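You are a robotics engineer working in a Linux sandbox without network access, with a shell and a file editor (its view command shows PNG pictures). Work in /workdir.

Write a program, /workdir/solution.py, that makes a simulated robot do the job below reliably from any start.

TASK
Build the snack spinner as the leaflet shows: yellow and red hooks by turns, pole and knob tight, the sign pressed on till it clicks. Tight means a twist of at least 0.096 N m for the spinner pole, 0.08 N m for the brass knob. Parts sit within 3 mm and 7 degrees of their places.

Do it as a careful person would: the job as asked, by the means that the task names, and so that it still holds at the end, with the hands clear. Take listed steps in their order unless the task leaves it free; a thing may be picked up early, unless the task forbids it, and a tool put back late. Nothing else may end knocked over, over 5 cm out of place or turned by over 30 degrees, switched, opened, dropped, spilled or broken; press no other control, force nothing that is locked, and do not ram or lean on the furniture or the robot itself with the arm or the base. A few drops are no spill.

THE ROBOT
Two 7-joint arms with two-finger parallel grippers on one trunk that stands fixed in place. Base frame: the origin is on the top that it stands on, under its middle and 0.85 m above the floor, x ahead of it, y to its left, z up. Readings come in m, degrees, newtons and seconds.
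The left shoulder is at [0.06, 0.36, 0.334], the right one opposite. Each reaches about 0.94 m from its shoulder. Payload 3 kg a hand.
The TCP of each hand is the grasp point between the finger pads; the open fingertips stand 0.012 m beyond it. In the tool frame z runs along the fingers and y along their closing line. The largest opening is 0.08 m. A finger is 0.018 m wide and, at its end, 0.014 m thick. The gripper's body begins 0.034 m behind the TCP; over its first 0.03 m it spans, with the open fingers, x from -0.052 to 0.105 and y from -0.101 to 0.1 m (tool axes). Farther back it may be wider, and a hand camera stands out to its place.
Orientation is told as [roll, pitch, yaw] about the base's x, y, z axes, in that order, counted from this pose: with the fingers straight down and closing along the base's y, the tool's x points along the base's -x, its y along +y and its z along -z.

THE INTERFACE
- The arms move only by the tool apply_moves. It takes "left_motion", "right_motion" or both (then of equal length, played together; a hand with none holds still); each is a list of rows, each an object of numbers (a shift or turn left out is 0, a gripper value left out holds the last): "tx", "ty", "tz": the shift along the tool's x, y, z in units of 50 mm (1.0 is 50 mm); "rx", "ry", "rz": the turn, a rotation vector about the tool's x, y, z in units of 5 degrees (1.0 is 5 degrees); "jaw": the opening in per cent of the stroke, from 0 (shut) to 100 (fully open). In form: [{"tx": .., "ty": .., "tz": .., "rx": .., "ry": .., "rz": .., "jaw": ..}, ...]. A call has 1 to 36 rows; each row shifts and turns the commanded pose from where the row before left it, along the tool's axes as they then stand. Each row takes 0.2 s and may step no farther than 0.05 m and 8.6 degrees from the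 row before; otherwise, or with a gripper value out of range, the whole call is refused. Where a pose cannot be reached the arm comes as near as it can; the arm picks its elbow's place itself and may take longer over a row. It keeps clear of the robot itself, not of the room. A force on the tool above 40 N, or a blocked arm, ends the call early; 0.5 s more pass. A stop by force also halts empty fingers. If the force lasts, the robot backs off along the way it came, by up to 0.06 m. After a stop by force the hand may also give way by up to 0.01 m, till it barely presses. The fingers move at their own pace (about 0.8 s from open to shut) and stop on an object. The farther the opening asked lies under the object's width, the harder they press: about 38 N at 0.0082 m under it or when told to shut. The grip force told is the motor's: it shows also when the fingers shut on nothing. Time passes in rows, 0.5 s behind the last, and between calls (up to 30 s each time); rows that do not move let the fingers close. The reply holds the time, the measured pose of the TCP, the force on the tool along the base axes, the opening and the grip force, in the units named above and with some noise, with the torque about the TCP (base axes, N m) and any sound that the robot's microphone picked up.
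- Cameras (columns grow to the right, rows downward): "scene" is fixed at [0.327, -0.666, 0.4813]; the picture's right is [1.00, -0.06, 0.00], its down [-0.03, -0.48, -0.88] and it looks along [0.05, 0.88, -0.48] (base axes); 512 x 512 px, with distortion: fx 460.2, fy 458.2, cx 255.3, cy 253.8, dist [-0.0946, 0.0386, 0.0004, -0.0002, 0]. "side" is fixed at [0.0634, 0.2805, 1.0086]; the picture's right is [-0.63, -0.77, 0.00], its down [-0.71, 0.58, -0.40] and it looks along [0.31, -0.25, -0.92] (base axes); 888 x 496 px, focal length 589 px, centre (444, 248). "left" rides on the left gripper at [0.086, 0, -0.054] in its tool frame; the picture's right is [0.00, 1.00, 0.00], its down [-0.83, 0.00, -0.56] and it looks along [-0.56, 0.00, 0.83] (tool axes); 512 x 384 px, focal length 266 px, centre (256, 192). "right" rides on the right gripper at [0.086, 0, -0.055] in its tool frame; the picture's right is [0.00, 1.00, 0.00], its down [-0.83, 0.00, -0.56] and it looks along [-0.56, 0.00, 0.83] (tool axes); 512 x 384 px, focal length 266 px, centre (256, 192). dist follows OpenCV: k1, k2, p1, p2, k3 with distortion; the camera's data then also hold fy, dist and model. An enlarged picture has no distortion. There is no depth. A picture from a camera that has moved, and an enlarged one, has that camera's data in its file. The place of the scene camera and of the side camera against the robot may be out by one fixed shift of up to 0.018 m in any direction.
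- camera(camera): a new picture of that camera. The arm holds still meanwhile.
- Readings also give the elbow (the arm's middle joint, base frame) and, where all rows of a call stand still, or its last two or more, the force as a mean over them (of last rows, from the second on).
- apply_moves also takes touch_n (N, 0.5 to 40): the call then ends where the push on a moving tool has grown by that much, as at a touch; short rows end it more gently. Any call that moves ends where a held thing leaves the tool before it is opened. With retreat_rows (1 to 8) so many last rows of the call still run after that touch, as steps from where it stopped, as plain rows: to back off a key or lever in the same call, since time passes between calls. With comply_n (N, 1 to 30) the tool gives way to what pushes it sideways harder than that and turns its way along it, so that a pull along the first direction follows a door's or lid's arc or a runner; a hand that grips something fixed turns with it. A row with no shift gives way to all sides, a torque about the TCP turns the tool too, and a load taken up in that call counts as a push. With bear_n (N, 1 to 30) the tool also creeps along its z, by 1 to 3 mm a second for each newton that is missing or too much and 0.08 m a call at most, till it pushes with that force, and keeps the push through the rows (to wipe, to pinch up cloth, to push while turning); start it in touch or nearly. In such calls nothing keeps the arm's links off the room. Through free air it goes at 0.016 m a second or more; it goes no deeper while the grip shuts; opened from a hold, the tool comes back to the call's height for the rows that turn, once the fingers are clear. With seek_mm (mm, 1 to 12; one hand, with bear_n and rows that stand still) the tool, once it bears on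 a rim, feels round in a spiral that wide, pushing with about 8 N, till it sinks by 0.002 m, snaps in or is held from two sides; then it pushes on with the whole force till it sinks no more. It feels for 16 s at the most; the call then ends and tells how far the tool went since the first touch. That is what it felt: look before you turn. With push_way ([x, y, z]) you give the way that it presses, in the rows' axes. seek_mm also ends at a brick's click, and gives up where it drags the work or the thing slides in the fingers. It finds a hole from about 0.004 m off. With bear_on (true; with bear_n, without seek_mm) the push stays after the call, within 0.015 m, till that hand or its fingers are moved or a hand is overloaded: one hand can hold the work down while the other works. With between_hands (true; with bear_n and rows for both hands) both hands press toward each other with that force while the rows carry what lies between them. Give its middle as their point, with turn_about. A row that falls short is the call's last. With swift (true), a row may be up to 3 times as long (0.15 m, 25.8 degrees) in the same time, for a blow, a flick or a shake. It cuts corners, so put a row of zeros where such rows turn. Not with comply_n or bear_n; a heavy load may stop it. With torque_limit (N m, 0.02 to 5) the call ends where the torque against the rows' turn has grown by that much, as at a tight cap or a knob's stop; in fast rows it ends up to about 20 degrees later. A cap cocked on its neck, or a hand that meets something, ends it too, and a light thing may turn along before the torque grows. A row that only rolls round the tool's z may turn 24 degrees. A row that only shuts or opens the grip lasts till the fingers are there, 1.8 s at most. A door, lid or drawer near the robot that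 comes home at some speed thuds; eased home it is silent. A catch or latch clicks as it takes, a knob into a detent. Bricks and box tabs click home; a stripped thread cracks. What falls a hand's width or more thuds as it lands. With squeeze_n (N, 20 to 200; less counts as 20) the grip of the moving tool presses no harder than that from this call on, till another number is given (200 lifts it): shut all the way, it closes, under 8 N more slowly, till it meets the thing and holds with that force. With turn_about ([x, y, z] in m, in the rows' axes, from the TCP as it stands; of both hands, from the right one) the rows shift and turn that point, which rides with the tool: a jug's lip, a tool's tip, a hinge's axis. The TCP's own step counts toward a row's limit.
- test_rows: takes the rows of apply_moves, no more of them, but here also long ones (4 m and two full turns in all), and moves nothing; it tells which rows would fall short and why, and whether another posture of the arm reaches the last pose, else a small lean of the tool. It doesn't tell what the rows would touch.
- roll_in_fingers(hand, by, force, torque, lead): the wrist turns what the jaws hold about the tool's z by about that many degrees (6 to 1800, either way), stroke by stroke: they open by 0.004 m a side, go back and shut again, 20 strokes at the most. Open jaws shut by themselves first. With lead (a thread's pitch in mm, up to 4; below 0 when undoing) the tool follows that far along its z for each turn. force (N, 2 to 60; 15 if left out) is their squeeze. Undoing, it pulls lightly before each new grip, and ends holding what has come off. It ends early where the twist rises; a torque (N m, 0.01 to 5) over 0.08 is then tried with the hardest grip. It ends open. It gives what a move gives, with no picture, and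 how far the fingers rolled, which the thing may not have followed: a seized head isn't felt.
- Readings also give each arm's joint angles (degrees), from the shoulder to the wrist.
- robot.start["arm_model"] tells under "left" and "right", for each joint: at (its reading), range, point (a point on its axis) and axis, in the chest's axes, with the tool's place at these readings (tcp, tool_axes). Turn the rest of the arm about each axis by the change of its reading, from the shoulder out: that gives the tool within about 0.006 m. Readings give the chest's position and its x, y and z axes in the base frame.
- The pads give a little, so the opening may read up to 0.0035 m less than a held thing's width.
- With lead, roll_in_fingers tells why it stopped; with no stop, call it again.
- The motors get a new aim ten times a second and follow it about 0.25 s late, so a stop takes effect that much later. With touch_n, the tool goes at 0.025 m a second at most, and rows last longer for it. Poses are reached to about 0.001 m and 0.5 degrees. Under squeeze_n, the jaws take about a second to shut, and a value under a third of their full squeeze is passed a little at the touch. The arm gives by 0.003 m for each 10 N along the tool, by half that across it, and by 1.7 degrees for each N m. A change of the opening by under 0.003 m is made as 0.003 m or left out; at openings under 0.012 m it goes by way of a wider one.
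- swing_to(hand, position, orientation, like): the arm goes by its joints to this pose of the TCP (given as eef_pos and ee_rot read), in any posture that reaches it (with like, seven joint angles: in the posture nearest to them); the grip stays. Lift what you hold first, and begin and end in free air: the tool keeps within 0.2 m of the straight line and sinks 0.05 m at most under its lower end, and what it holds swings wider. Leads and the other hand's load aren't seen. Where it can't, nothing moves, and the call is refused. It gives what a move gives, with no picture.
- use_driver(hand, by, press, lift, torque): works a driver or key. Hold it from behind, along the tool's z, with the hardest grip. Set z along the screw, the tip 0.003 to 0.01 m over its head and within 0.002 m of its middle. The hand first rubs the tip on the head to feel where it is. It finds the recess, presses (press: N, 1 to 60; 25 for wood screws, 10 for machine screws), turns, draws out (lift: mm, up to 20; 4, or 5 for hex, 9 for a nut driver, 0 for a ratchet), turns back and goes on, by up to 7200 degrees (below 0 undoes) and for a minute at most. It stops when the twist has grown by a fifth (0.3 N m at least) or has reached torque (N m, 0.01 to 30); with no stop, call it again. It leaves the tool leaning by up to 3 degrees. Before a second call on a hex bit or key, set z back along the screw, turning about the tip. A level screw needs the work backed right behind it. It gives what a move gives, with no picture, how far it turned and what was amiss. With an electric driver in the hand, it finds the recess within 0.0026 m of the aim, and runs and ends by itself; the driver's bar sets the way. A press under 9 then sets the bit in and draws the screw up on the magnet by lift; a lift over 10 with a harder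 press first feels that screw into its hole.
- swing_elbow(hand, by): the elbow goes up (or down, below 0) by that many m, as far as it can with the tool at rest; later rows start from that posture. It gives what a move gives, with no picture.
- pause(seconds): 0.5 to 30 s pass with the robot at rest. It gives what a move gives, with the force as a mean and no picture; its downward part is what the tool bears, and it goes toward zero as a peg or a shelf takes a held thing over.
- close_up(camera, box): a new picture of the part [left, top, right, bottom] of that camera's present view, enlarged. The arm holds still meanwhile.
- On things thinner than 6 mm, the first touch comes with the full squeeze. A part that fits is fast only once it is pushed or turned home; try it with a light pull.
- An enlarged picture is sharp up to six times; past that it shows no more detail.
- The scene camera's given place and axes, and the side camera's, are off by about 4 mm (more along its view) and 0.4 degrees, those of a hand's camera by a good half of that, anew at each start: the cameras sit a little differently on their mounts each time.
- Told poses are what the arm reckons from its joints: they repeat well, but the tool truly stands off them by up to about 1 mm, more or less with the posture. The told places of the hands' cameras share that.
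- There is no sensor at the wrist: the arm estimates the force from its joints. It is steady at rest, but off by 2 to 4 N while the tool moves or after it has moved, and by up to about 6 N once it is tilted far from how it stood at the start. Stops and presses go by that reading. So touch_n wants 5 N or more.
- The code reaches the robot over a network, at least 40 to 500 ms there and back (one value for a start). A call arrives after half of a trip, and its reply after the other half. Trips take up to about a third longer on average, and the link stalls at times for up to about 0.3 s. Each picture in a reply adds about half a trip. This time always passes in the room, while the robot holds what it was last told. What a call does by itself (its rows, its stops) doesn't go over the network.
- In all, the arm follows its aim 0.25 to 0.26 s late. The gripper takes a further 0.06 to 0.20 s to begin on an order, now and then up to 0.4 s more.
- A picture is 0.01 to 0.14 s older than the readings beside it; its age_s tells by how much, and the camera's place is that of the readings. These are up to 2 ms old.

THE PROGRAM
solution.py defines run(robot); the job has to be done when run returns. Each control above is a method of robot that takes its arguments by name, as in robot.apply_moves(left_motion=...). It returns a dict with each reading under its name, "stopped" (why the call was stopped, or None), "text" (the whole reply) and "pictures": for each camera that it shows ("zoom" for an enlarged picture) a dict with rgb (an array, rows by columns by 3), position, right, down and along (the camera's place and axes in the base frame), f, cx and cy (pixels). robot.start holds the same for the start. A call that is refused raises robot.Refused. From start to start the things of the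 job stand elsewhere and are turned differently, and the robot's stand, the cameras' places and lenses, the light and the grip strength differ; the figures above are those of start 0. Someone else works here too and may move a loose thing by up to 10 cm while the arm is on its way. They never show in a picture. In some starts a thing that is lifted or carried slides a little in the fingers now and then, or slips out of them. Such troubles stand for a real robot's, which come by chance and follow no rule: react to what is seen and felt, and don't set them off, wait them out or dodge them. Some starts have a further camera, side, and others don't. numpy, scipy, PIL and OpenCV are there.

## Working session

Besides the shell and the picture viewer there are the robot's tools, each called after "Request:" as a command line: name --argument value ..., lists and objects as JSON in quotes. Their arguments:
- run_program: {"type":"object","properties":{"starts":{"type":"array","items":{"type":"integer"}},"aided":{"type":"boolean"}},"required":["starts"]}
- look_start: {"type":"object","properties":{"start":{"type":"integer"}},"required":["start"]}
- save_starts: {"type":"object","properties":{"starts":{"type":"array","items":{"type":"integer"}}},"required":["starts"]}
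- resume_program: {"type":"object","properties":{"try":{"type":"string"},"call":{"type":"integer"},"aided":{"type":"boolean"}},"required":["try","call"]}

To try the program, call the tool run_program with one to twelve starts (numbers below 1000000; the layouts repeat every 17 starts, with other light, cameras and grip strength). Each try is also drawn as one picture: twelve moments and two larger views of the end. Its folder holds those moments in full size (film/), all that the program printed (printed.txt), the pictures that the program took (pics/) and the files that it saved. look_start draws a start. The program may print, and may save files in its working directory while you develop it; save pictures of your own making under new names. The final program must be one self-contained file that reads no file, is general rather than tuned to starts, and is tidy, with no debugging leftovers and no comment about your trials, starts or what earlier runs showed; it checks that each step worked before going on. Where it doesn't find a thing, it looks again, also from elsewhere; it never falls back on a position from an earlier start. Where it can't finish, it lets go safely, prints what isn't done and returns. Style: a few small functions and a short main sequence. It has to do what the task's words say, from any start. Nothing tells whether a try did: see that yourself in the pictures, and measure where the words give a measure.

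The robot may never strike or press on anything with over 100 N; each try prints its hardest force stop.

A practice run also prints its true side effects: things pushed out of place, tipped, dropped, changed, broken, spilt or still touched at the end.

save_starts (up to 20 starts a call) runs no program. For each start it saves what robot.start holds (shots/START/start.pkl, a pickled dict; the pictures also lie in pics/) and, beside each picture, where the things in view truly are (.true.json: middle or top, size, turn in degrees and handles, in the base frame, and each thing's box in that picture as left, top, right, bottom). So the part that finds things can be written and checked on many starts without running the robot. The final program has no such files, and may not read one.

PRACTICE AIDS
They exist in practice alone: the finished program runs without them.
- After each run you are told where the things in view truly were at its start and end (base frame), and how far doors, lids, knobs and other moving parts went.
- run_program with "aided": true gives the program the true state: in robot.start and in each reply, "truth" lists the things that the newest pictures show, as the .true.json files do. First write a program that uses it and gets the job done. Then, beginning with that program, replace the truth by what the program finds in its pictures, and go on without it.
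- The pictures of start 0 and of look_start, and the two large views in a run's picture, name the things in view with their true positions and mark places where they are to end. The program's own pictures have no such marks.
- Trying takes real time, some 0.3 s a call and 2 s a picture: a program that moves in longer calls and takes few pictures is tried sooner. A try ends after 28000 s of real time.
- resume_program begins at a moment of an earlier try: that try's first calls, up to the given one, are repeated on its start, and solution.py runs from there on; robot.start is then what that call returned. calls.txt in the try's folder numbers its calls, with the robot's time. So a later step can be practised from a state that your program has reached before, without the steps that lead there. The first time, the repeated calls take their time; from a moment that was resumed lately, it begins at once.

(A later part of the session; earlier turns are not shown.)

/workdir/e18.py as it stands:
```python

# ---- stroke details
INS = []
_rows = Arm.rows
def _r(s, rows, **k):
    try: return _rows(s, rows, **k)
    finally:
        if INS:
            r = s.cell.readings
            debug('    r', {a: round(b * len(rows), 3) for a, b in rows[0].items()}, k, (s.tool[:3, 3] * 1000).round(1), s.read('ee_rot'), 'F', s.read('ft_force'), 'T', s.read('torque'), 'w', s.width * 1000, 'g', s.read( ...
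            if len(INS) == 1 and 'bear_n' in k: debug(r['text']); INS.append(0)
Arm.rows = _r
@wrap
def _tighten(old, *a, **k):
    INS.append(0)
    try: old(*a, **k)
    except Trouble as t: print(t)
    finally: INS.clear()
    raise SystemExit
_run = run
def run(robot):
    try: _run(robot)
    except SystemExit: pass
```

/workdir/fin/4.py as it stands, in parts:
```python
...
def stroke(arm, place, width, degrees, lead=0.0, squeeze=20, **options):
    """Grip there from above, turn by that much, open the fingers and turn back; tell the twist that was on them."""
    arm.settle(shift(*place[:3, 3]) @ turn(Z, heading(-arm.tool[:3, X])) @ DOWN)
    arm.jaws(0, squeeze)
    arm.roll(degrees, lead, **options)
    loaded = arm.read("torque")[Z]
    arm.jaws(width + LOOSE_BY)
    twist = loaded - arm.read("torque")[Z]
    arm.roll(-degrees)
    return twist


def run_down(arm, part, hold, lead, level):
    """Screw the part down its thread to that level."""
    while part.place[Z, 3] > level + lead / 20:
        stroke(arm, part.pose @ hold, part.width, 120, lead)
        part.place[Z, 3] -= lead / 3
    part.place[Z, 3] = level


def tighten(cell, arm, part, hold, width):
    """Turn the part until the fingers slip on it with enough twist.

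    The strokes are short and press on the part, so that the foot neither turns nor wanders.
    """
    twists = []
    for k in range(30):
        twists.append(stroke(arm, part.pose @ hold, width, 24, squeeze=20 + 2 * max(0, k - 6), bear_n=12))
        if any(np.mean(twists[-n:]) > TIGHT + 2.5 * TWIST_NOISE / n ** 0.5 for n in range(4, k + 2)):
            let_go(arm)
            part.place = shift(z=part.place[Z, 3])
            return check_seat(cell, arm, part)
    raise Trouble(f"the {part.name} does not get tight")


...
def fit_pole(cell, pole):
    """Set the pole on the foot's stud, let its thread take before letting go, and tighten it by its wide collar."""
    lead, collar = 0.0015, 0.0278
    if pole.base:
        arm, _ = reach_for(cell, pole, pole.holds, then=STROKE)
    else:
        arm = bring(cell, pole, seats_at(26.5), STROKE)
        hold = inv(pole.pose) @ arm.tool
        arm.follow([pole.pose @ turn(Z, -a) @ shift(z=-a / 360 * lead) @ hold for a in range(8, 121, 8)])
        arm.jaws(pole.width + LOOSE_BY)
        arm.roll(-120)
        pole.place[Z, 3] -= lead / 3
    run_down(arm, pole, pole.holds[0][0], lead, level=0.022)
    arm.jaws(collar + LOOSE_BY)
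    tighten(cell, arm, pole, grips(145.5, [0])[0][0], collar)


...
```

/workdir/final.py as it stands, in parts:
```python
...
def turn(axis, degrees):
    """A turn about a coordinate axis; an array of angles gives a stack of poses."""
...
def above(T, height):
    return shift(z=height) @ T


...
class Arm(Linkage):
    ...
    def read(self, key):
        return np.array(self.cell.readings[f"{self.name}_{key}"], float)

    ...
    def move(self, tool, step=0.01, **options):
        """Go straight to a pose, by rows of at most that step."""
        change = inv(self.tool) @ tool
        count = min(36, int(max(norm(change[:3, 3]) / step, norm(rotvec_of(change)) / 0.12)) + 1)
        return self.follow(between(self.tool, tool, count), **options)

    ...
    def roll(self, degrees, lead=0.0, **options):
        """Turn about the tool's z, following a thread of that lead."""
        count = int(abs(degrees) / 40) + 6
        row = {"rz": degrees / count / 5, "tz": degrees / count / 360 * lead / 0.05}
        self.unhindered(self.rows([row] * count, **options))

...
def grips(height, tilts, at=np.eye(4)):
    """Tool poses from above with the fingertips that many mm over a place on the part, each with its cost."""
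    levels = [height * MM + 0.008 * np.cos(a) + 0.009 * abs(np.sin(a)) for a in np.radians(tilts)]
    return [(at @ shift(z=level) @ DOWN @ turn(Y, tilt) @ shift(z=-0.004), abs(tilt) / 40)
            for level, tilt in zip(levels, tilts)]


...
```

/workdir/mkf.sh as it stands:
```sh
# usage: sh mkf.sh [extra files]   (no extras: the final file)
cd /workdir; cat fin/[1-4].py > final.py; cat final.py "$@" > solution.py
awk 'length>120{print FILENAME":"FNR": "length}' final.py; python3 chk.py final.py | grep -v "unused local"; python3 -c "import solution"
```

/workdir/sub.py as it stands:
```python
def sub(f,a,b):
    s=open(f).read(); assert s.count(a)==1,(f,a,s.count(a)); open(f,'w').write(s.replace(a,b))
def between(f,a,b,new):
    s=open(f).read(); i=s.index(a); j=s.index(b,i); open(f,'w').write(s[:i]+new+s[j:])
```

Request:
run_program --starts '[306,301,209,200,117,202,206]'

```text
start 306: the program ran to its end; ended at 249 s after 198 calls; force stops 0; side effects: none; picture: runs/079_start306/film.png
truly, at the start (base frame, m): spinner foot middle [0.313, 0.119, 0.018], turned -63.0 degrees; bearing ring middle [0.206, -0.225, 0.004], turned 179.0 degrees; spinner hub middle [0.375, -0.047, 0.019], turned -83.0 degrees; yellow hook middle [0.245, 0.354, 0.023], turned -90.0 degrees; yellow hook middle [0.285, 0.354, 0.023], turned -90.0 degrees; red hook middle [0.325, 0.354, 0.023], turned -90.0 degrees; red hook middle [0.365, 0.354, 0.023], turned -90.0 degrees; yellow hook middle [0.405, 0.354, 0.023], turned -90.0 degrees; red hook middle [0.445, 0.354, 0.023], turned -90.0 degrees; spinner pole middle [0.392, -0.176, 0.106], turned -88.0 degrees; brass knob middle [0.23, 0.065, 0.013], turned 87.0 degrees; snack sign middle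 [0.45, -0.128, 0.042], turned -88.0 degrees; spinner leaflet middle [0.613, 0.038, 0.133], turned -94.0 degrees; hook board middle [0.345, 0.35, 0.011], turned -90.0 degrees; right curtain middle [0.176, 0.723, 0.359], slid to 0.6446 (shut 0.0, open 0.806); bean packet middle [0.18, 0.59, 0.06], turned -90.0 degrees
truly, at the end (base frame, m): spinner foot middle [0.313, 0.12, 0.018], turned -64.0 degrees; bearing ring middle [0.206, -0.225, 0.004], turned 179.0 degrees; spinner hub middle [0.375, -0.047, 0.019], turned -83.0 degrees; yellow hook middle [0.245, 0.354, 0.023], turned -90.0 degrees; yellow hook middle [0.285, 0.354, 0.023], turned -90.0 degrees; red hook middle [0.325, 0.354, 0.023], turned -90.0 degrees; red hook middle [0.365, 0.354, 0.023], turned -90.0 degrees; yellow hook middle [0.405, 0.354, 0.023], turned -90.0 degrees; red hook middle [0.445, 0.354, 0.023], turned -90.0 degrees; spinner pole middle [0.313, 0.12, 0.118], turned -13.0 degrees; brass knob middle [0.23, 0.065, 0.013], turned 86.0 degrees; snack sign middle [0.45, -0.128, 0.042], turned -88.0 degrees; crown cap middle [0.392, -0.351, 0.273], turned -76.0 degrees; crown cap middle [0.421, -0.485, 0.273], turned -98.0 degrees; crown cap middle [0.49, -0.343, 0.273], turned -52.0 degrees; crown cap middle [0.513, -0.463, 0.273], turned -112.0 degrees
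truly, parts that move: right curtain slides from 0 (shut) to 806 (open) mm: 644.6 at the start, 644.6 to 644.6 on the way, 644.6 at the end; ring pull turns from 0 (shut) to 85 (open) degrees: -0 at the start, -0 to -0 on the way, -0 at the end

start 301: the program ran to its end; ended at 271 s after 211 calls; force stops 0; side effects: none; picture: runs/079_start301/film.png
truly, at the start (base frame, m): spinner foot middle [0.37, 0.095, 0.018], turned -23.0 degrees; bearing ring middle [0.248, -0.051, 0.004], turned 32.0 degrees; spinner hub middle [0.348, -0.109, 0.021], turned 22.0 degrees; yellow hook middle [0.265, 0.36, 0.023], turned -95.0 degrees; yellow hook middle [0.304, 0.357, 0.023], turned -95.0 degrees; red hook middle [0.344, 0.354, 0.023], turned -95.0 degrees; red hook middle [0.384, 0.351, 0.023], turned -95.0 degrees; yellow hook middle [0.424, 0.347, 0.023], turned -95.0 degrees; red hook middle [0.464, 0.344, 0.023], turned -95.0 degrees; spinner pole middle [0.366, -0.222, 0.106], turned -98.0 degrees; brass knob middle [0.289, -0.207, 0.023], turned 50.0 degrees; snack sign middle [0.431, -0.185, 0.042], turned -98.0 degrees; spinner leaflet middle [0.63, 0.059, 0.133], turned -88.0 degrees; hook board middle [0.364, 0.348, 0.011], turned -95.0 degrees; crown cap middle [0.49, -0.343, 0.273], turned -52.0 degrees; right curtain middle [0.175, 0.723, 0.359], slid to 0.6446 (shut 0.0, open 0.806)
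truly, at the end (base frame, m): spinner foot middle [0.37, 0.095, 0.018], turned -23.0 degrees; bearing ring middle [0.248, -0.051, 0.004], turned 32.0 degrees; spinner hub middle [0.348, -0.109, 0.021], turned 22.0 degrees; yellow hook middle [0.265, 0.36, 0.023], turned -95.0 degrees; yellow hook middle [0.304, 0.357, 0.023], turned -95.0 degrees; red hook middle [0.344, 0.354, 0.023], turned -95.0 degrees; red hook middle [0.384, 0.351, 0.023], turned -95.0 degrees; yellow hook middle [0.424, 0.347, 0.023], turned -95.0 degrees; red hook middle [0.464, 0.344, 0.023], turned -95.0 degrees; spinner pole middle [0.37, 0.095, 0.118], turned -68.0 degrees; brass knob middle [0.288, -0.205, 0.023], turned 132.0 degrees; snack sign middle [0.431, -0.185, 0.042], turned -98.0 degrees; crown cap middle [0.392, -0.351, 0.273], turned -76.0 degrees; crown cap middle [0.421, -0.485, 0.273], turned -98.0 degrees; crown cap middle [0.49, -0.343, 0.273], turned -52.0 degrees; crown cap middle [0.513, -0.463, 0.273], turned -112.0 degrees
truly, parts that move: right curtain slides from 0 (shut) to 806 (open) mm: 644.6 at the start, 644.6 to 644.6 on the way, 644.6 at the end; ring pull turns from 0 (shut) to 85 (open) degrees: -0 at the start, -0 to -0 on the way, -0 at the end

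start 209: the program ran to its end; ended at 326 s after 209 calls; force stops 0; side effects: none; picture: runs/079_start209/film.png
truly, at the start (base frame, m): spinner foot middle [0.273, 0.144, 0.018], turned 2.0 degrees; bearing ring middle [0.222, -0.131, 0.014], turned -147.0 degrees; spinner hub middle [0.326, -0.095, 0.019], turned 64.0 degrees; yellow hook middle [0.25, 0.356, 0.023], turned -90.0 degrees; yellow hook middle [0.29, 0.356, 0.023], turned -90.0 degrees; red hook middle [0.33, 0.356, 0.023], turned -90.0 degrees; red hook middle [0.37, 0.356, 0.023], turned -90.0 degrees; yellow hook middle [0.41, 0.356, 0.023], turned -90.0 degrees; red hook middle [0.45, 0.356, 0.023], turned -90.0 degrees; spinner pole middle [0.372, -0.218, 0.106], turned -85.0 degrees; brass knob middle [0.092, -0.206, 0.013], turned -12.0 degrees; snack sign middle [0.428, -0.168, 0.042], turned -85.0 degrees; hook board middle [0.35, 0.352, 0.011], turned -90.0 degrees; spinner leaflet middle [0.628, 0.091, 0.133], turned -90.0 degrees; bean packet middle [0.18, 0.59, 0.06], turned -90.0 degrees; right curtain middle [0.175, 0.723, 0.359], slid to 0.6446 (shut 0.0, open 0.806)
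truly, at the end (base frame, m): spinner foot middle [0.273, 0.144, 0.018], turned 2.0 degrees; bearing ring middle [0.222, -0.131, 0.014], turned -147.0 degrees; spinner hub middle [0.326, -0.095, 0.019], turned 64.0 degrees; yellow hook middle [0.25, 0.356, 0.023], turned -90.0 degrees; yellow hook middle [0.29, 0.356, 0.023], turned -90.0 degrees; red hook middle [0.33, 0.356, 0.023], turned -90.0 degrees; red hook middle [0.37, 0.356, 0.023], turned -90.0 degrees; yellow hook middle [0.41, 0.356, 0.023], turned -90.0 degrees; red hook middle [0.45, 0.356, 0.023], turned -90.0 degrees; spinner pole middle [0.273, 0.144, 0.118], turned 96.0 degrees; brass knob middle [0.092, -0.206, 0.013], turned -12.0 degrees; snack sign middle [0.428, -0.168, 0.042], turned -85.0 degrees; crown cap middle [0.392, -0.351, 0.273], turned -76.0 degrees; crown cap middle [0.421, -0.485, 0.273], turned -98.0 degrees; crown cap middle [0.49, -0.343, 0.273], turned -52.0 degrees; crown cap middle [0.513, -0.463, 0.273], turned -112.0 degrees
truly, parts that move: right curtain slides from 0 (shut) to 806 (open) mm: 644.6 at the start, 644.6 to 644.6 on the way, 644.6 at the end; ring pull turns from 0 (shut) to 85 (open) degrees: -0 at the start, -0 to -0 on the way, -0 at the end

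start 200: the program ran to its end; ended at 270 s after 196 calls; force stops 0; side effects: none; picture: runs/079_start200/film.png
truly, at the start (base frame, m): spinner foot middle [0.354, 0.152, 0.018], turned 176.0 degrees; bearing ring middle [0.484, -0.209, 0.004], turned 55.0 degrees; spinner hub middle [0.377, -0.067, 0.021], turned 171.0 degrees; yellow hook middle [0.245, 0.354, 0.023], turned -90.0 degrees; yellow hook middle [0.285, 0.354, 0.023], turned -90.0 degrees; red hook middle [0.325, 0.354, 0.023], turned -90.0 degrees; red hook middle [0.365, 0.354, 0.023], turned -90.0 degrees; yellow hook middle [0.405, 0.354, 0.023], turned -90.0 degrees; red hook middle [0.445, 0.354, 0.023], turned -90.0 degrees; spinner pole middle [0.375, -0.185, 0.106], turned -90.0 degrees; brass knob middle [0.155, -0.126, 0.013], turned -2.0 degrees; snack sign middle [0.435, -0.14, 0.042], turned -90.0 degrees; spinner leaflet middle [0.626, 0.029, 0.133], turned -91.0 degrees; hook board middle [0.345, 0.35, 0.011], turned -90.0 degrees; right curtain middle [0.175, 0.723, 0.359], slid to 0.6446 (shut 0.0, open 0.806); bean packet middle [0.18, 0.59, 0.06], turned -90.0 degrees
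truly, at the end (base frame, m): spinner foot middle [0.354, 0.152, 0.018], turned 176.0 degrees; bearing ring middle [0.484, -0.209, 0.004], turned 55.0 degrees; spinner hub middle [0.377, -0.067, 0.021], turned 171.0 degrees; yellow hook middle [0.245, 0.354, 0.023], turned -90.0 degrees; yellow hook middle [0.285, 0.354, 0.023], turned -90.0 degrees; red hook middle [0.325, 0.354, 0.023], turned -90.0 degrees; red hook middle [0.365, 0.354, 0.023], turned -90.0 degrees; yellow hook middle [0.405, 0.354, 0.023], turned -90.0 degrees; red hook middle [0.445, 0.354, 0.023], turned -90.0 degrees; spinner pole middle [0.354, 0.152, 0.118], turned -90.0 degrees; brass knob middle [0.155, -0.126, 0.013], turned -2.0 degrees; snack sign middle [0.435, -0.14, 0.042], turned -90.0 degrees; crown cap middle [0.392, -0.351, 0.273], turned -76.0 degrees; crown cap middle [0.421, -0.485, 0.273], turned -98.0 degrees; crown cap middle [0.49, -0.343, 0.273], turned -52.0 degrees; crown cap middle [0.513, -0.463, 0.273], turned -112.0 degrees
truly, parts that move: right curtain slides from 0 (shut) to 806 (open) mm: 644.6 at the start, 644.6 to 644.6 on the way, 644.6 at the end; ring pull turns from 0 (shut) to 85 (open) degrees: -0 at the start, -0 to -0 on the way, -0 at the end

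start 117: the program ran to its end; ended at 291 s after 203 calls; force stops 0; side effects: none; picture: runs/079_start117/film.png
truly, at the start (base frame, m): spinner foot middle [0.301, 0.13, 0.018], turned -178.0 degrees; bearing ring middle [0.464, -0.165, 0.01], turned -122.0 degrees; spinner hub middle [0.357, -0.055, 0.017], turned -41.0 degrees; yellow hook middle [0.258, 0.363, 0.023], turned -92.0 degrees; yellow hook middle [0.298, 0.361, 0.023], turned -92.0 degrees; red hook middle [0.338, 0.36, 0.023], turned -92.0 degrees; red hook middle [0.378, 0.359, 0.023], turned -92.0 degrees; yellow hook middle [0.418, 0.357, 0.023], turned -92.0 degrees; red hook middle [0.458, 0.356, 0.023], turned -92.0 degrees; spinner pole middle [0.361, -0.192, 0.106], turned -93.0 degrees; brass knob middle [0.163, -0.01, 0.013], turned -44.0 degrees; snack sign middle [0.424, -0.15, 0.042], turned -93.0 degrees; spinner leaflet middle [0.627, 0.13, 0.133], turned -86.0 degrees; bean packet middle [0.18, 0.59, 0.06], turned -90.0 degrees; hook board middle [0.358, 0.355, 0.011], turned -92.0 degrees; right curtain middle [0.176, 0.723, 0.359], slid to 0.6446 (shut 0.0, open 0.806)
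truly, at the end (base frame, m): spinner foot middle [0.301, 0.13, 0.018], turned -178.0 degrees; bearing ring middle [0.464, -0.165, 0.01], turned -122.0 degrees; spinner hub middle [0.357, -0.055, 0.017], turned -41.0 degrees; yellow hook middle [0.258, 0.363, 0.023], turned -92.0 degrees; yellow hook middle [0.298, 0.361, 0.023], turned -92.0 degrees; red hook middle [0.338, 0.36, 0.023], turned -92.0 degrees; red hook middle [0.378, 0.359, 0.023], turned -92.0 degrees; yellow hook middle [0.418, 0.357, 0.023], turned -92.0 degrees; red hook middle [0.458, 0.356, 0.023], turned -92.0 degrees; spinner pole middle [0.301, 0.13, 0.118], turned -75.0 degrees; brass knob middle [0.163, -0.01, 0.013], turned -44.0 degrees; snack sign middle [0.423, -0.15, 0.042], turned -93.0 degrees; crown cap middle [0.392, -0.351, 0.273], turned -76.0 degrees; crown cap middle [0.421, -0.485, 0.273], turned -98.0 degrees; crown cap middle [0.49, -0.343, 0.273], turned -52.0 degrees; crown cap middle [0.513, -0.463, 0.273], turned -112.0 degrees
truly, parts that move: right curtain slides from 0 (shut) to 806 (open) mm: 644.6 at the start, 644.6 to 644.6 on the way, 644.6 at the end; ring pull turns from 0 (shut) to 85 (open) degrees: -0 at the start, -0 to -0 on the way, -0 at the end

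start 202: the program ran to its end; ended at 264 s after 209 calls; force stops 0; side effects: none; picture: runs/079_start202/film.png
truly, at the start (base frame, m): spinner foot middle [0.301, 0.13, 0.018], turned -178.0 degrees; bearing ring middle [0.464, -0.165, 0.01], turned -122.0 degrees; spinner hub middle [0.357, -0.055, 0.017], turned -41.0 degrees; yellow hook middle [0.258, 0.363, 0.023], turned -92.0 degrees; yellow hook middle [0.298, 0.361, 0.023], turned -92.0 degrees; red hook middle [0.338, 0.36, 0.023], turned -92.0 degrees; red hook middle [0.378, 0.359, 0.023], turned -92.0 degrees; yellow hook middle [0.418, 0.357, 0.023], turned -92.0 degrees; red hook middle [0.458, 0.356, 0.023], turned -92.0 degrees; spinner pole middle [0.361, -0.192, 0.106], turned -93.0 degrees; brass knob middle [0.163, -0.01, 0.013], turned -44.0 degrees; snack sign middle [0.424, -0.15, 0.042], turned -93.0 degrees; spinner leaflet middle [0.627, 0.13, 0.133], turned -86.0 degrees; hook board middle [0.358, 0.355, 0.011], turned -92.0 degrees; right curtain middle [0.175, 0.723, 0.359], slid to 0.6446 (shut 0.0, open 0.806); pole board middle [0.334, -0.145, 0.011], turned -93.0 degrees
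truly, at the end (base frame, m): spinner foot middle [0.301, 0.13, 0.018], turned -178.0 degrees; bearing ring middle [0.464, -0.165, 0.01], turned -122.0 degrees; spinner hub middle [0.357, -0.055, 0.017], turned -41.0 degrees; yellow hook middle [0.258, 0.363, 0.023], turned -92.0 degrees; yellow hook middle [0.298, 0.361, 0.023], turned -92.0 degrees; red hook middle [0.338, 0.36, 0.023], turned -92.0 degrees; red hook middle [0.378, 0.359, 0.023], turned -92.0 degrees; yellow hook middle [0.418, 0.357, 0.023], turned -92.0 degrees; red hook middle [0.458, 0.356, 0.023], turned -92.0 degrees; spinner pole middle [0.301, 0.13, 0.118], turned 87.0 degrees; brass knob middle [0.163, -0.01, 0.013], turned -44.0 degrees; snack sign middle [0.424, -0.15, 0.042], turned -93.0 degrees; crown cap middle [0.392, -0.351, 0.273], turned -76.0 degrees; crown cap middle [0.421, -0.485, 0.273], turned -98.0 degrees; crown cap middle [0.49, -0.343, 0.273], turned -52.0 degrees; crown cap middle [0.513, -0.463, 0.273], turned -112.0 degrees
truly, parts that move: right curtain slides from 0 (shut) to 806 (open) mm: 644.6 at the start, 644.6 to 644.6 on the way, 644.6 at the end; ring pull turns from 0 (shut) to 85 (open) degrees: -0 at the start, -0 to -0 on the way, -0 at the end

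start 206: the program ran to its end; ended at 259 s after 206 calls; force stops 0; side effects: none; picture: runs/079_start206/film.png
truly, at the start (base frame, m): spinner foot middle [0.274, 0.155, 0.018], turned 177.0 degrees; bearing ring middle [0.293, -0.091, 0.009], turned 74.0 degrees; spinner hub middle [0.393, -0.091, 0.019], turned 65.0 degrees; yellow hook middle [0.245, 0.354, 0.023], turned -90.0 degrees; yellow hook middle [0.285, 0.354, 0.023], turned -90.0 degrees; red hook middle [0.325, 0.354, 0.023], turned -90.0 degrees; red hook middle [0.365, 0.354, 0.023], turned -90.0 degrees; yellow hook middle [0.405, 0.354, 0.023], turned -90.0 degrees; red hook middle [0.445, 0.354, 0.023], turned -90.0 degrees; spinner pole middle [0.401, -0.218, 0.106], turned -87.0 degrees; brass knob middle [0.307, -0.162, 0.023], turned 85.0 degrees; snack sign middle [0.459, -0.17, 0.042], turned -87.0 degrees; spinner leaflet middle [0.613, 0.165, 0.133], turned -88.0 degrees; right curtain middle [0.175, 0.723, 0.359], slid to 0.6446 (shut 0.0, open 0.806); hook board middle [0.345, 0.35, 0.011], turned -90.0 degrees; bean packet middle [0.18, 0.59, 0.06], turned -90.0 degrees
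truly, at the end (base frame, m): spinner foot middle [0.274, 0.154, 0.018], turned 177.0 degrees; bearing ring middle [0.293, -0.091, 0.009], turned 74.0 degrees; spinner hub middle [0.393, -0.091, 0.019], turned 65.0 degrees; yellow hook middle [0.245, 0.354, 0.023], turned -90.0 degrees; yellow hook middle [0.285, 0.354, 0.023], turned -90.0 degrees; red hook middle [0.325, 0.354, 0.023], turned -90.0 degrees; red hook middle [0.365, 0.354, 0.023], turned -90.0 degrees; yellow hook middle [0.405, 0.354, 0.023], turned -90.0 degrees; red hook middle [0.445, 0.354, 0.023], turned -90.0 degrees; spinner pole middle [0.274, 0.154, 0.118], turned 123.0 degrees; brass knob middle [0.309, -0.162, 0.023], turned 4.0 degrees; snack sign middle [0.459, -0.17, 0.042], turned -87.0 degrees; crown cap middle [0.392, -0.351, 0.273], turned -76.0 degrees; crown cap middle [0.421, -0.485, 0.273], turned -98.0 degrees; crown cap middle [0.49, -0.343, 0.273], turned -52.0 degrees; crown cap middle [0.513, -0.463, 0.273], turned -112.0 degrees
truly, parts that move: right curtain slides from 0 (shut) to 806 (open) mm: 644.6 at the start, 644.6 to 644.6 on the way, 644.6 at the end; ring pull turns from 0 (shut) to 85 (open) degrees: -0 at the start, -0 to -0 on the way, -0 at the end
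```

```bash
cd /workdir; for s in 306 301 209 200 117 202 206; do echo == $s; grep "twists\|event\|!!" runs/079_start$s/log.txt | head; grep "^    r.*bear_n" runs/079_start$s/log.txt | sed -e "s/.*12} //; s/ q .*//" | head -6; done; tail -16 runs/079_start206/log.txt | sed -e "s/np.float64//g; s/'//g" | cut -c1-220
```

```text
== 306
  twists [0.23 0.15 0.25 0.2 ]
[313.4 119.  180.1] [ 0.  -0.3 84.7] F [-8.  -6.3 11.4] T [0.43 0.38 0.12] w 27.3 g 18.3
[313.3 117.9 180. ] [ 0.  -0.3 84.8] F [-6.1 -2.  12.4] T [0.02 0.08 0.16] w 27.3 g 17.6
[313.  119.1 179.9] [-0.1 -0.2 84.8] F [-0.1 -1.6 12. ] T [0.07 0.34 0.22] w 27.3 g 18.7
[313.3 118.5 180. ] [ 0.   0.3 84.8] F [-8.2 -3.9 12. ] T [0.21 0.09 0.25] w 27.3 g 18.3
== 301
  twists [0.2  0.15 0.08 0.21 0.17 0.19]
[369.7  93.8 180.1] [  0.2  -0.5 -51.9] F [-1.4  0.3 10. ] T [ 0.05 -0.19  0.26] w 27.2 g 16.9
[368.6  95.5 179.9] [ -0.1  -0.4 -51.7] F [ 0.6 -0.9 10.5] T [ 0.09 -0.28  0.13] w 27.2 g 16.5
[369.3  94.7 179.9] [ -0.4   0.  -52.1] F [-4.1  0.1 11.3] T [-0.36 -0.24  0.19] w 27.2 g 17.0
[368.6  95.2 180.1] [  0.1  -0.2 -51.9] F [ 0.2  0.4 11.1] T [ 0.15 -0.19  0.23] w 27.2 g 16.9
[370.   94.1 179.9] [ -0.5  -0.2 -51.8] F [-4.8 -4.  12. ] T [-0.21 -0.22  0.11] w 27.2 g 17.1
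[368.1  95.7 179.9] [  0.7   0.  -52. ] F [ 4.2  5.  10.3] T [ 0.09 -0.23  0.34] w 27.2 g 17.0
== 209
  twists [0.09 0.26 0.2  0.19]
[272.5 144.7 180. ] [ 0.  -0.4 98.6] F [-0.5 -6.5 11.3] T [ 0.31 -0.02  0.19] w 26.9 g 19.1
[272.8 143.  180. ] [ 0.  -0.2 98.6] F [-1.4 -2.7 13.5] T [ 0.08 -0.04  0.01] w 26.9 g 18.6
[272.1 145.7 179.7] [-0.4  0.  98.4] F [ 4.2 -4.1 13. ] T [0.21 0.2  0.21] w 26.9 g 17.6
[272.6 143.4 179.8] [ 0.3  0.  98.2] F [-1.9 -2.2 14.2] T [ 0.08 -0.07  0.18] w 26.9 g 18.2
== 200
  twists [0.28 0.3  0.26 0.2 ]
[355.  152.4 180. ] [  -0.3    0.4 -157.5] F [-1.8 -1.5 11.4] T [0.18 0.04 0.16] w 27.1 g 18.6
[353.1 151.7 180.1] [  -0.2    0.1 -157.3] F [-2.8  1.1 11.9] T [0.35 0.33 0.19] w 27.1 g 18.1
[354.6 152.3 179.9] [  -0.1   -0.2 -157.4] F [-3.7 -1.3 10.8] T [0.34 0.11 0.09] w 27.1 g 17.7
[352.9 151.8 179.9] [  -0.1   -0.2 -157.4] F [ 1.5 -1.6 10.3] T [0.19 0.2  0.23] w 27.1 g 18.3
== 117
  twists [0.29 0.23 0.31 0.24]
[302.5 130.8 179.9] [  -0.1    0.1 -141.4] F [-1.9 -2.4 12.3] T [ 0.21 -0.05  0.22] w 27.1 g 19.8
[302.  130.1 180.1] [  -0.5    0.1 -141.8] F [-4.2  2.6 12.7] T [ 0.03 -0.06  0.23] w 27.1 g 20.6
[302.4 130.9 179.9] [   0.1   -0.1 -141.7] F [ 0.9 -3.2 12.1] T [0.05 0.06 0.14] w 27.1 g 20.9
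[301.6 129.7 180. ] [  -0.6   -0.2 -142. ] F [-3.5  5.8 10.4] T [-0.09  0.07  0.25] w 27.1 g 21.2
== 202
  twists [0.28 0.25 0.27 0.24]
[301.8 131.4 179.9] [-0.1 -0.5 68.4] F [ 2.5 -3.  11.7] T [0.06 0.03 0.23] w 26.9 g 20.9
[301.5 130.2 179.9] [-0.2 -0.4 68.4] F [ 2.9 -0.5 14.3] T [0.12 0.11 0.25] w 26.9 g 19.8
[301.6 130.8 180.1] [-0.2 -0.1 68.5] F [ 5.8 -1.8 11.4] T [0.21 0.12 0.33] w 26.9 g 19.8
[301.7 130.6 179.8] [-0.3 -0.2 68. ] F [ 4.6  1.5 13.8] T [-0.04  0.    0.12] w 26.9 g 19.9
== 206
  twists [0.15 0.15 0.18 0.21]
[274.6 155.8 179.9] [ 0.  -0.2 98.3] F [-0.5 -4.2 12.3] T [ 0.15 -0.18  0.13] w 27.1 g 19.9
[274.4 154.4 180. ] [-0.1 -0.4 98.1] F [ 0.7  2.8 11.5] T [-0.07 -0.1   0.06] w 27.1 g 19.4
[274.1 155.7 180. ] [-0.2  0.3 98. ] F [ 4.3  0.4 11.6] T [ 0.07 -0.3   0.17] w 27.1 g 19.3
[274.7 153.6 179.8] [ 0.1 -0.4 97.8] F [-4.8 -0.9 15.1] T [ 0.07 -0.18  0.11] w 27.1 g 18.6
    r {rz: 4.8, tz: 0.0} {bear_n: 12} [274.1 155.7 180. ] [-0.2  0.3 98. ] F [ 4.3  0.4 11.6] T [ 0.07 -0.3   0.17] w 27.1 g 19.3 q [ 21.  20.  48. 124. -22.  44. -15.] None
    r {jaw: 44.75} {squeeze_n: 200} [274.3 155.6 180.1] [-0.2  0.3 98. ] F [-0.6 -0.3 -0.9] T [-0.06 -0.16 -0.01] w 36.1 g 0.2 q [ 21.  20.  48. 124. -22.  44. -15.] None
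    r {rz: -4.8, tz: -0.0} {} [272.8 156.  180.1] [  0.3   0.6 121.6] F [ 3.7 -2.4 11.8] T [ 0.06  0.16 -0.13] w 36.1 g 0.1 q [ 17.  22.  52. 124. -25.  46. -37.] None
    r {tx: 0.033, ty: -0.011, tz: 0.011, rx: 0.06, ry: -0.12, rz: -0.0} {} [272.6 156.2 180.1] [  0.2  -0.3 121.6] F [ 1.1  0.4 14.1] T [-0.04  0.01 -0.06] w 36.1 g 0.0 q [ 17.  22.  52. 124. -24.  44. -37.] None
    r {tx: 0.038, ty: -0.013, tz: 0.01, rx: 0.04, ry: 0.06, rz: 0.0} {} [273.2 155.9 180.1] [  0.    0.2 121.7] F [-2.2  4.3 14.1] T [-0.21 -0.07 -0.06] w 36.1 g 0.1 q [ 17.  22.  52. 124. -25.  45. -37.] None
    r {tx: 0.027, ty: -0.005, tz: 0.01, rx: -0.0, ry: -0.04, rz: 0.02} {} [273.2 155.8 180.1] [  0.    0.3 121.8] F [-3.4  8.6 15.4] T [-0.37 -0.1  -0.07] w 36.1 g 0.2 q [ 17.  22.  52. 124. -25.  45. -37.] None
    r {tx: 0.025, ty: -0.006, tz: 0.01, rx: -0.0, ry: -0.06, rz: 0.04} {} [273.7 155.2 180. ] [ -0.2  -0.1 121.5] F [-5.4  9.4 15.1] T [-0.35 -0.17 -0.03] w 36.1 g 0.0 q [ 17.  22.  52. 124. -25.  44. -37.] None
    r {jaw: 0.0} {squeeze_n: 20} [274.  155.2 180. ] [ -0.5  -0.1 121.6] F [-3.8  7.3 15.7] T [-0.26 -0.29 -0.11] w 27.1 g 18.3 q [ 17.  22.  52. 124. -25.  44. -37.] None
    r {rz: 4.8, tz: 0.0} {bear_n: 12} [274.7 153.6 179.8] [ 0.1 -0.4 97.8] F [-4.8 -0.9 15.1] T [ 0.07 -0.18  0.11] w 27.1 g 18.6 q [ 20.  20.  48. 125. -21.  43. -16.] None
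    r {jaw: 44.75} {squeeze_n: 200} [274.6 153.7 179.9] [ 0.1 -0.4 97.8] F [ 0.4 -1.2 -0.4] T [ 0.05  0.   -0.1 ] w 36.1 g 0.1 q [ 20.  20.  48. 125. -21.  43. -16.] None
    r {rz: -4.8, tz: -0.0} {} [276.2 153.  180.1] [ -0.1  -0.4 121.4] F [ 0.   3.7 13.2] T [-0.08  0.01 -0.08] w 36.1 g 0.0 q [ 17.  21.  51. 125. -24.  44. -38.] None
    r {jaw: 62.625} {squeeze_n: 200} [276.1 152.9 180.1] [  0.   -0.4 121.4] F [-0.6 -1.6 -1.7] T [ 0.15 -0.08 -0.05] w 50.1 g 0.0 q [ 17.  21.  51. 125. -24.  44. -38.] None
    r {tx: -0.007, ty: 0.0, tz: -1.0, rx: 0.0, ry: 0.0, rz: -0.0} {} [275.5 150.7 223.2] [ -0.1  -0.4 121.4] F [ 0.3 -1.1 -1.1] T [ 0.01  0.04 -0.07] w 50.1 g 0.1 q [ 12.  16.  56. 124. -17.  48. -42.] None
  locate spinner [0.81] [274.1  155.42   0.26] [-0.04  0.51  0.18] [ 0. -0. -0.] k26
  locate spinner pole [0.57] [274.19 155.16  21.72] [ 0.08 -0.26 -0.54] [ 0.1 -0.1  0. ] k28
  twists [0.15 0.15 0.18 0.21]
```

```bash
cd /workdir && python3 - <<'EOF'
from sub import *
f='fin/4.py'
sub(f, '"""Grip there from above, turn by that much, open the fingers and turn back; tell the twist that was on them."""', '"""Grip there from above, turn by that much and open the fingers; tell the twist that was on them."""')
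sub(f, '''    twist = loaded - arm.read("torque")[Z]
    arm.roll(-degrees)
    return twist
''', '''    return loaded - arm.read("torque")[Z]
''')
sub(f, '''part.width, 120, lead)
''', '''part.width, 120, lead)
        arm.roll(-120)
''')
sub(f, '''bear_n=12))
''', '''bear_n=12))
        arm.move(above(arm.tool, 0.006) @ turn(Z, -24))
''')
sub(f, 'grips(145.5, [0])', 'grips(146.5, [0])')
sub('e18.py', '''    raise SystemExit
''', '''    if a[2].name == 'brass knob': raise SystemExit
''')
EOF
sed -n 235,272p fin/4.py; sh mkf.sh wrap.py e18.py
```

```text
def stroke(arm, place, width, degrees, lead=0.0, squeeze=20, **options):
    """Grip there from above, turn by that much and open the fingers; tell the twist that was on them."""
    arm.settle(shift(*place[:3, 3]) @ turn(Z, heading(-arm.tool[:3, X])) @ DOWN)
    arm.jaws(0, squeeze)
    arm.roll(degrees, lead, **options)
    loaded = arm.read("torque")[Z]
    arm.jaws(width + LOOSE_BY)
    return loaded - arm.read("torque")[Z]


def run_down(arm, part, hold, lead, level):
    """Screw the part down its thread to that level."""
    while part.place[Z, 3] > level + lead / 20:
        stroke(arm, part.pose @ hold, part.width, 120, lead)
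        arm.roll(-120)
        part.place[Z, 3] -= lead / 3
    part.place[Z, 3] = level


def tighten(cell, arm, part, hold, width):
    """Turn the part until the fingers slip on it with enough twist.

    The strokes are short and press on the part, so that the foot neither turns nor wanders.
    """
    twists = []
    for k in range(30):
        twists.append(stroke(arm, part.pose @ hold, width, 24, squeeze=20 + 2 * max(0, k - 6), bear_n=12))
        arm.move(above(arm.tool, 0.006) @ turn(Z, -24))
        if any(np.mean(twists[-n:]) > TIGHT + 2.5 * TWIST_NOISE / n ** 0.5 for n in range(4, k + 2)):
            let_go(arm)
            part.place = shift(z=part.place[Z, 3])
            return check_seat(cell, arm, part)
    raise Trouble(f"the {part.name} does not get tight")


def guide(cell, hooks, moves):
[(19, 'scan'), (19, 'take'), (20, 'fit'), (20, 'line_up'), (21, '__init__'), (21, 'postures'), (22, 'hand_over'), (25, 'route')]
```

Request:
run_program --starts '[306,301,209,206,202]'

```text
start 306: the program ran to its end; ended at 721 s after 580 calls; force stops 0; side effects: none; picture: runs/080_start306/film.png
truly, at the start (base frame, m): spinner foot middle [0.313, 0.119, 0.018], turned -63.0 degrees; bearing ring middle [0.206, -0.225, 0.004], turned 179.0 degrees; spinner hub middle [0.375, -0.047, 0.019], turned -83.0 degrees; yellow hook middle [0.245, 0.354, 0.023], turned -90.0 degrees; yellow hook middle [0.285, 0.354, 0.023], turned -90.0 degrees; red hook middle [0.325, 0.354, 0.023], turned -90.0 degrees; red hook middle [0.365, 0.354, 0.023], turned -90.0 degrees; yellow hook middle [0.405, 0.354, 0.023], turned -90.0 degrees; red hook middle [0.445, 0.354, 0.023], turned -90.0 degrees; spinner pole middle [0.392, -0.176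, 0.106], turned -88.0 degrees; brass knob middle [0.23, 0.065, 0.013], turned 87.0 degrees; snack sign middle [0.45, -0.128, 0.042], turned -88.0 degrees; spinner leaflet middle [0.613, 0.038, 0.133], turned -94.0 degrees; hook board middle [0.345, 0.35, 0.011], turned -90.0 degrees; right curtain middle [0.176, 0.723, 0.359], slid to 0.6446 (shut 0.0, open 0.806); bean packet middle [0.18, 0.59, 0.06], turned -90.0 degrees
truly, at the end (base frame, m): spinner foot middle [0.313, 0.119, 0.018], turned -63.0 degrees; bearing ring middle [0.313, 0.119, 0.176], turned -59.0 degrees; spinner hub middle [0.313, 0.119, 0.191], turned -128.0 degrees; yellow hook middle [0.245, 0.354, 0.023], turned -90.0 degrees; yellow hook middle [0.285, 0.354, 0.023], turned -90.0 degrees; red hook middle [0.325, 0.354, 0.023], turned -90.0 degrees; red hook middle [0.365, 0.354, 0.023], turned -90.0 degrees; yellow hook middle [0.405, 0.354, 0.023], turned -90.0 degrees; red hook middle [0.445, 0.354, 0.023], turned -90.0 degrees; spinner pole middle [0.313, 0.119, 0.118], turned -13.0 degrees; brass knob middle [0.313, 0.119, 0.224], turned 167.0 degrees; snack sign middle [0.45, -0.128, 0.042], turned -88.0 degrees; crown cap middle [0.392, -0.351, 0.273], turned -76.0 degrees; crown cap middle [0.421, -0.485, 0.273], turned -98.0 degrees; crown cap middle [0.49, -0.343, 0.273], turned -52.0 degrees; crown cap middle [0.513, -0.463, 0.273], turned -112.0 degrees
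truly, parts that move: right curtain slides from 0 (shut) to 806 (open) mm: 644.6 at the start, 644.6 to 644.6 on the way, 644.6 at the end; ring pull turns from 0 (shut) to 85 (open) degrees: -0 at the start, -0 to -0 on the way, -0 at the end; ring pull turns from 0 (shut) to 85 (open) degrees: -0 at the start, -0 to -0 on the way, -0 at the end; ring pull turns from 0 (shut) to 85 (open) degrees: -0 at the start, -0 to -0 on the way, -0 at the end
Trouble at the bearing ring: the bearing ring is not where it was.

start 301: the program ran to its end; ended at 751 s after 587 calls; force stops 0; side effects: none; picture: runs/080_start301/film.png
truly, at the start (base frame, m): spinner foot middle [0.37, 0.095, 0.018], turned -23.0 degrees; bearing ring middle [0.248, -0.051, 0.004], turned 32.0 degrees; spinner hub middle [0.348, -0.109, 0.021], turned 22.0 degrees; yellow hook middle [0.265, 0.36, 0.023], turned -95.0 degrees; yellow hook middle [0.304, 0.357, 0.023], turned -95.0 degrees; red hook middle [0.344, 0.354, 0.023], turned -95.0 degrees; red hook middle [0.384, 0.351, 0.023], turned -95.0 degrees; yellow hook middle [0.424, 0.347, 0.023], turned -95.0 degrees; red hook middle [0.464, 0.344, 0.023], turned -95.0 degrees; spinner pole middle [0.366, -0.222, 0.106], turned -98.0 degrees; brass knob middle [0.289, -0.207, 0.023], turned 50.0 degrees; snack sign middle [0.431, -0.185, 0.042], turned -98.0 degrees; spinner leaflet middle [0.63, 0.059, 0.133], turned -88.0 degrees; hook board middle [0.364, 0.348, 0.011], turned -95.0 degrees; crown cap middle [0.49, -0.343, 0.273], turned -52.0 degrees; right curtain middle [0.175, 0.723, 0.359], slid to 0.6446 (shut 0.0, open 0.806)
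truly, at the end (base frame, m): spinner foot middle [0.369, 0.094, 0.018], turned -23.0 degrees; spinner hub middle [0.369, 0.094, 0.191], turned 78.0 degrees; yellow hook middle [0.265, 0.36, 0.023], turned -95.0 degrees; yellow hook middle [0.304, 0.357, 0.023], turned -95.0 degrees; red hook middle [0.344, 0.354, 0.023], turned -95.0 degrees; red hook middle [0.384, 0.351, 0.023], turned -95.0 degrees; yellow hook middle [0.424, 0.347, 0.023], turned -95.0 degrees; red hook middle [0.464, 0.344, 0.023], turned -95.0 degrees; spinner pole middle [0.369, 0.094, 0.118], turned -69.0 degrees; brass knob middle [0.369, 0.094, 0.224], turned -170.0 degrees; snack sign middle [0.431, -0.185, 0.042], turned -98.0 degrees; crown cap middle [0.392, -0.351, 0.273], turned -76.0 degrees; crown cap middle [0.421, -0.485, 0.273], turned -98.0 degrees; crown cap middle [0.49, -0.343, 0.273], turned -52.0 degrees; crown cap middle [0.513, -0.463, 0.273], turned -112.0 degrees
truly, parts that move: right curtain slides from 0 (shut) to 806 (open) mm: 644.6 at the start, 644.6 to 644.6 on the way, 644.6 at the end; ring pull turns from 0 (shut) to 85 (open) degrees: -0 at the start, -0 to -0 on the way, -0 at the end
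Trouble at the brass knob: the brass knob is not where it was.

start 209: the program ran to its end; ended at 886 s after 572 calls; force stops 0; side effects: none; picture: runs/080_start209/film.png
truly, at the start (base frame, m): spinner foot middle [0.273, 0.144, 0.018], turned 2.0 degrees; bearing ring middle [0.222, -0.131, 0.014], turned -147.0 degrees; spinner hub middle [0.326, -0.095, 0.019], turned 64.0 degrees; yellow hook middle [0.25, 0.356, 0.023], turned -90.0 degrees; yellow hook middle [0.29, 0.356, 0.023], turned -90.0 degrees; red hook middle [0.33, 0.356, 0.023], turned -90.0 degrees; red hook middle [0.37, 0.356, 0.023], turned -90.0 degrees; yellow hook middle [0.41, 0.356, 0.023], turned -90.0 degrees; red hook middle [0.45, 0.356, 0.023], turned -90.0 degrees; spinner pole middle [0.372, -0.218, 0.106], turned -85.0 degrees; brass knob middle [0.092, -0.206, 0.013], turned -12.0 degrees; snack sign middle [0.428, -0.168, 0.042], turned -85.0 degrees; hook board middle [0.35, 0.352, 0.011], turned -90.0 degrees; spinner leaflet middle [0.628, 0.091, 0.133], turned -90.0 degrees; bean packet middle [0.18, 0.59, 0.06], turned -90.0 degrees; right curtain middle [0.175, 0.723, 0.359], slid to 0.6446 (shut 0.0, open 0.806)
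truly, at the end (base frame, m): spinner foot middle [0.273, 0.144, 0.018], turned 2.0 degrees; bearing ring middle [0.272, 0.143, 0.176], turned 103.0 degrees; spinner hub middle [0.272, 0.144, 0.191], turned 43.0 degrees; yellow hook middle [0.25, 0.356, 0.023], turned -90.0 degrees; yellow hook middle [0.29, 0.356, 0.023], turned -90.0 degrees; red hook middle [0.33, 0.356, 0.023], turned -90.0 degrees; red hook middle [0.37, 0.356, 0.023], turned -90.0 degrees; yellow hook middle [0.41, 0.356, 0.023], turned -90.0 degrees; red hook middle [0.45, 0.356, 0.023], turned -90.0 degrees; spinner pole middle [0.273, 0.144, 0.118], turned 96.0 degrees; brass knob middle [0.273, 0.144, 0.224], turned 66.0 degrees; snack sign middle [0.428, -0.168, 0.042], turned -85.0 degrees; crown cap middle [0.392, -0.351, 0.273], turned -76.0 degrees; crown cap middle [0.421, -0.485, 0.273], turned -98.0 degrees; crown cap middle [0.49, -0.343, 0.273], turned -52.0 degrees; crown cap middle [0.513, -0.463, 0.273], turned -112.0 degrees
truly, parts that move: right curtain slides from 0 (shut) to 806 (open) mm: 644.6 at the start, 644.6 to 644.6 on the way, 644.6 at the end; ring pull turns from 0 (shut) to 85 (open) degrees: -0 at the start, -0 to -0 on the way, -0 at the end

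start 206: the program ran to its end; ended at 704 s after 573 calls; force stops 1, the hardest at 40 N; side effects: none; picture: runs/080_start206/film.png
truly, at the start (base frame, m): spinner foot middle [0.274, 0.155, 0.018], turned 177.0 degrees; bearing ring middle [0.293, -0.091, 0.009], turned 74.0 degrees; spinner hub middle [0.393, -0.091, 0.019], turned 65.0 degrees; yellow hook middle [0.245, 0.354, 0.023], turned -90.0 degrees; yellow hook middle [0.285, 0.354, 0.023], turned -90.0 degrees; red hook middle [0.325, 0.354, 0.023], turned -90.0 degrees; red hook middle [0.365, 0.354, 0.023], turned -90.0 degrees; yellow hook middle [0.405, 0.354, 0.023], turned -90.0 degrees; red hook middle [0.445, 0.354, 0.023], turned -90.0 degrees; spinner pole middle [0.401, -0.218, 0.106], turned -87.0 degrees; brass knob middle [0.307, -0.162, 0.023], turned 85.0 degrees; snack sign middle [0.459, -0.17, 0.042], turned -87.0 degrees; spinner leaflet middle [0.613, 0.165, 0.133], turned -88.0 degrees; right curtain middle [0.175, 0.723, 0.359], slid to 0.6446 (shut 0.0, open 0.806); hook board middle [0.345, 0.35, 0.011], turned -90.0 degrees; bean packet middle [0.18, 0.59, 0.06], turned -90.0 degrees
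truly, at the end (base frame, m): spinner foot middle [0.274, 0.155, 0.018], turned 177.0 degrees; bearing ring middle [0.275, 0.155, 0.176], turned 138.0 degrees; spinner hub middle [0.275, 0.155, 0.191], turned 48.0 degrees; yellow hook middle [0.245, 0.354, 0.023], turned -90.0 degrees; yellow hook middle [0.285, 0.354, 0.023], turned -90.0 degrees; red hook middle [0.325, 0.354, 0.023], turned -90.0 degrees; red hook middle [0.365, 0.354, 0.023], turned -90.0 degrees; yellow hook middle [0.405, 0.354, 0.023], turned -90.0 degrees; red hook middle [0.445, 0.354, 0.023], turned -90.0 degrees; spinner pole middle [0.274, 0.155, 0.118], turned 123.0 degrees; brass knob middle [0.274, 0.155, 0.224], turned -21.0 degrees; snack sign middle [0.459, -0.17, 0.042], turned -87.0 degrees; crown cap middle [0.392, -0.351, 0.273], turned -76.0 degrees; crown cap middle [0.421, -0.485, 0.273], turned -98.0 degrees; crown cap middle [0.49, -0.343, 0.273], turned -52.0 degrees; crown cap middle [0.513, -0.463, 0.273], turned -112.0 degrees
truly, parts that move: right curtain slides from 0 (shut) to 806 (open) mm: 644.6 at the start, 644.6 to 644.6 on the way, 644.6 at the end; ring pull turns from 0 (shut) to 85 (open) degrees: -0 at the start, -0 to -0 on the way, -0 at the end
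the right arm was stopped: stopped in row 3 (right hand): the force on the tool passed its limit at 40 N (the readings are from after the stop); the commanded pose is now the measured one

start 202: the program ran to its end; ended at 751 s after 587 calls; force stops 0; side effects: none; picture: runs/080_start202/film.png
truly, at the start (base frame, m): spinner foot middle [0.301, 0.13, 0.018], turned -178.0 degrees; bearing ring middle [0.464, -0.165, 0.01], turned -122.0 degrees; spinner hub middle [0.357, -0.055, 0.017], turned -41.0 degrees; yellow hook middle [0.258, 0.363, 0.023], turned -92.0 degrees; yellow hook middle [0.298, 0.361, 0.023], turned -92.0 degrees; red hook middle [0.338, 0.36, 0.023], turned -92.0 degrees; red hook middle [0.378, 0.359, 0.023], turned -92.0 degrees; yellow hook middle [0.418, 0.357, 0.023], turned -92.0 degrees; red hook middle [0.458, 0.356, 0.023], turned -92.0 degrees; spinner pole middle [0.361, -0.192, 0.106], turned -93.0 degrees; brass knob middle [0.163, -0.01, 0.013], turned -44.0 degrees; snack sign middle [0.424, -0.15, 0.042], turned -93.0 degrees; spinner leaflet middle [0.627, 0.13, 0.133], turned -86.0 degrees; hook board middle [0.358, 0.355, 0.011], turned -92.0 degrees; right curtain middle [0.175, 0.723, 0.359], slid to 0.6446 (shut 0.0, open 0.806); pole board middle [0.334, -0.145, 0.011], turned -93.0 degrees
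truly, at the end (base frame, m): spinner foot middle [0.301, 0.13, 0.018], turned -178.0 degrees; bearing ring middle [0.301, 0.13, 0.176], turned -39.0 degrees; spinner hub middle [0.301, 0.13, 0.191], turned -69.0 degrees; yellow hook middle [0.258, 0.363, 0.023], turned -92.0 degrees; yellow hook middle [0.298, 0.361, 0.023], turned -92.0 degrees; red hook middle [0.338, 0.36, 0.023], turned -92.0 degrees; red hook middle [0.378, 0.359, 0.023], turned -92.0 degrees; yellow hook middle [0.418, 0.357, 0.023], turned -92.0 degrees; red hook middle [0.458, 0.356, 0.023], turned -92.0 degrees; spinner pole middle [0.301, 0.13, 0.118], turned 86.0 degrees; brass knob middle [0.301, 0.13, 0.224], turned 50.0 degrees; snack sign middle [0.424, -0.15, 0.042], turned -93.0 degrees; crown cap middle [0.392, -0.351, 0.273], turned -76.0 degrees; crown cap middle [0.421, -0.485, 0.273], turned -98.0 degrees; crown cap middle [0.49, -0.343, 0.273], turned -52.0 degrees; crown cap middle [0.513, -0.463, 0.273], turned -112.0 degrees
truly, parts that move: right curtain slides from 0 (shut) to 806 (open) mm: 644.6 at the start, 644.6 to 644.6 on the way, 644.6 at the end; ring pull turns from 0 (shut) to 85 (open) degrees: -0 at the start, -0 to -0 on the way, -0 at the end
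Trouble at the hub: the hub is not where it was.
```

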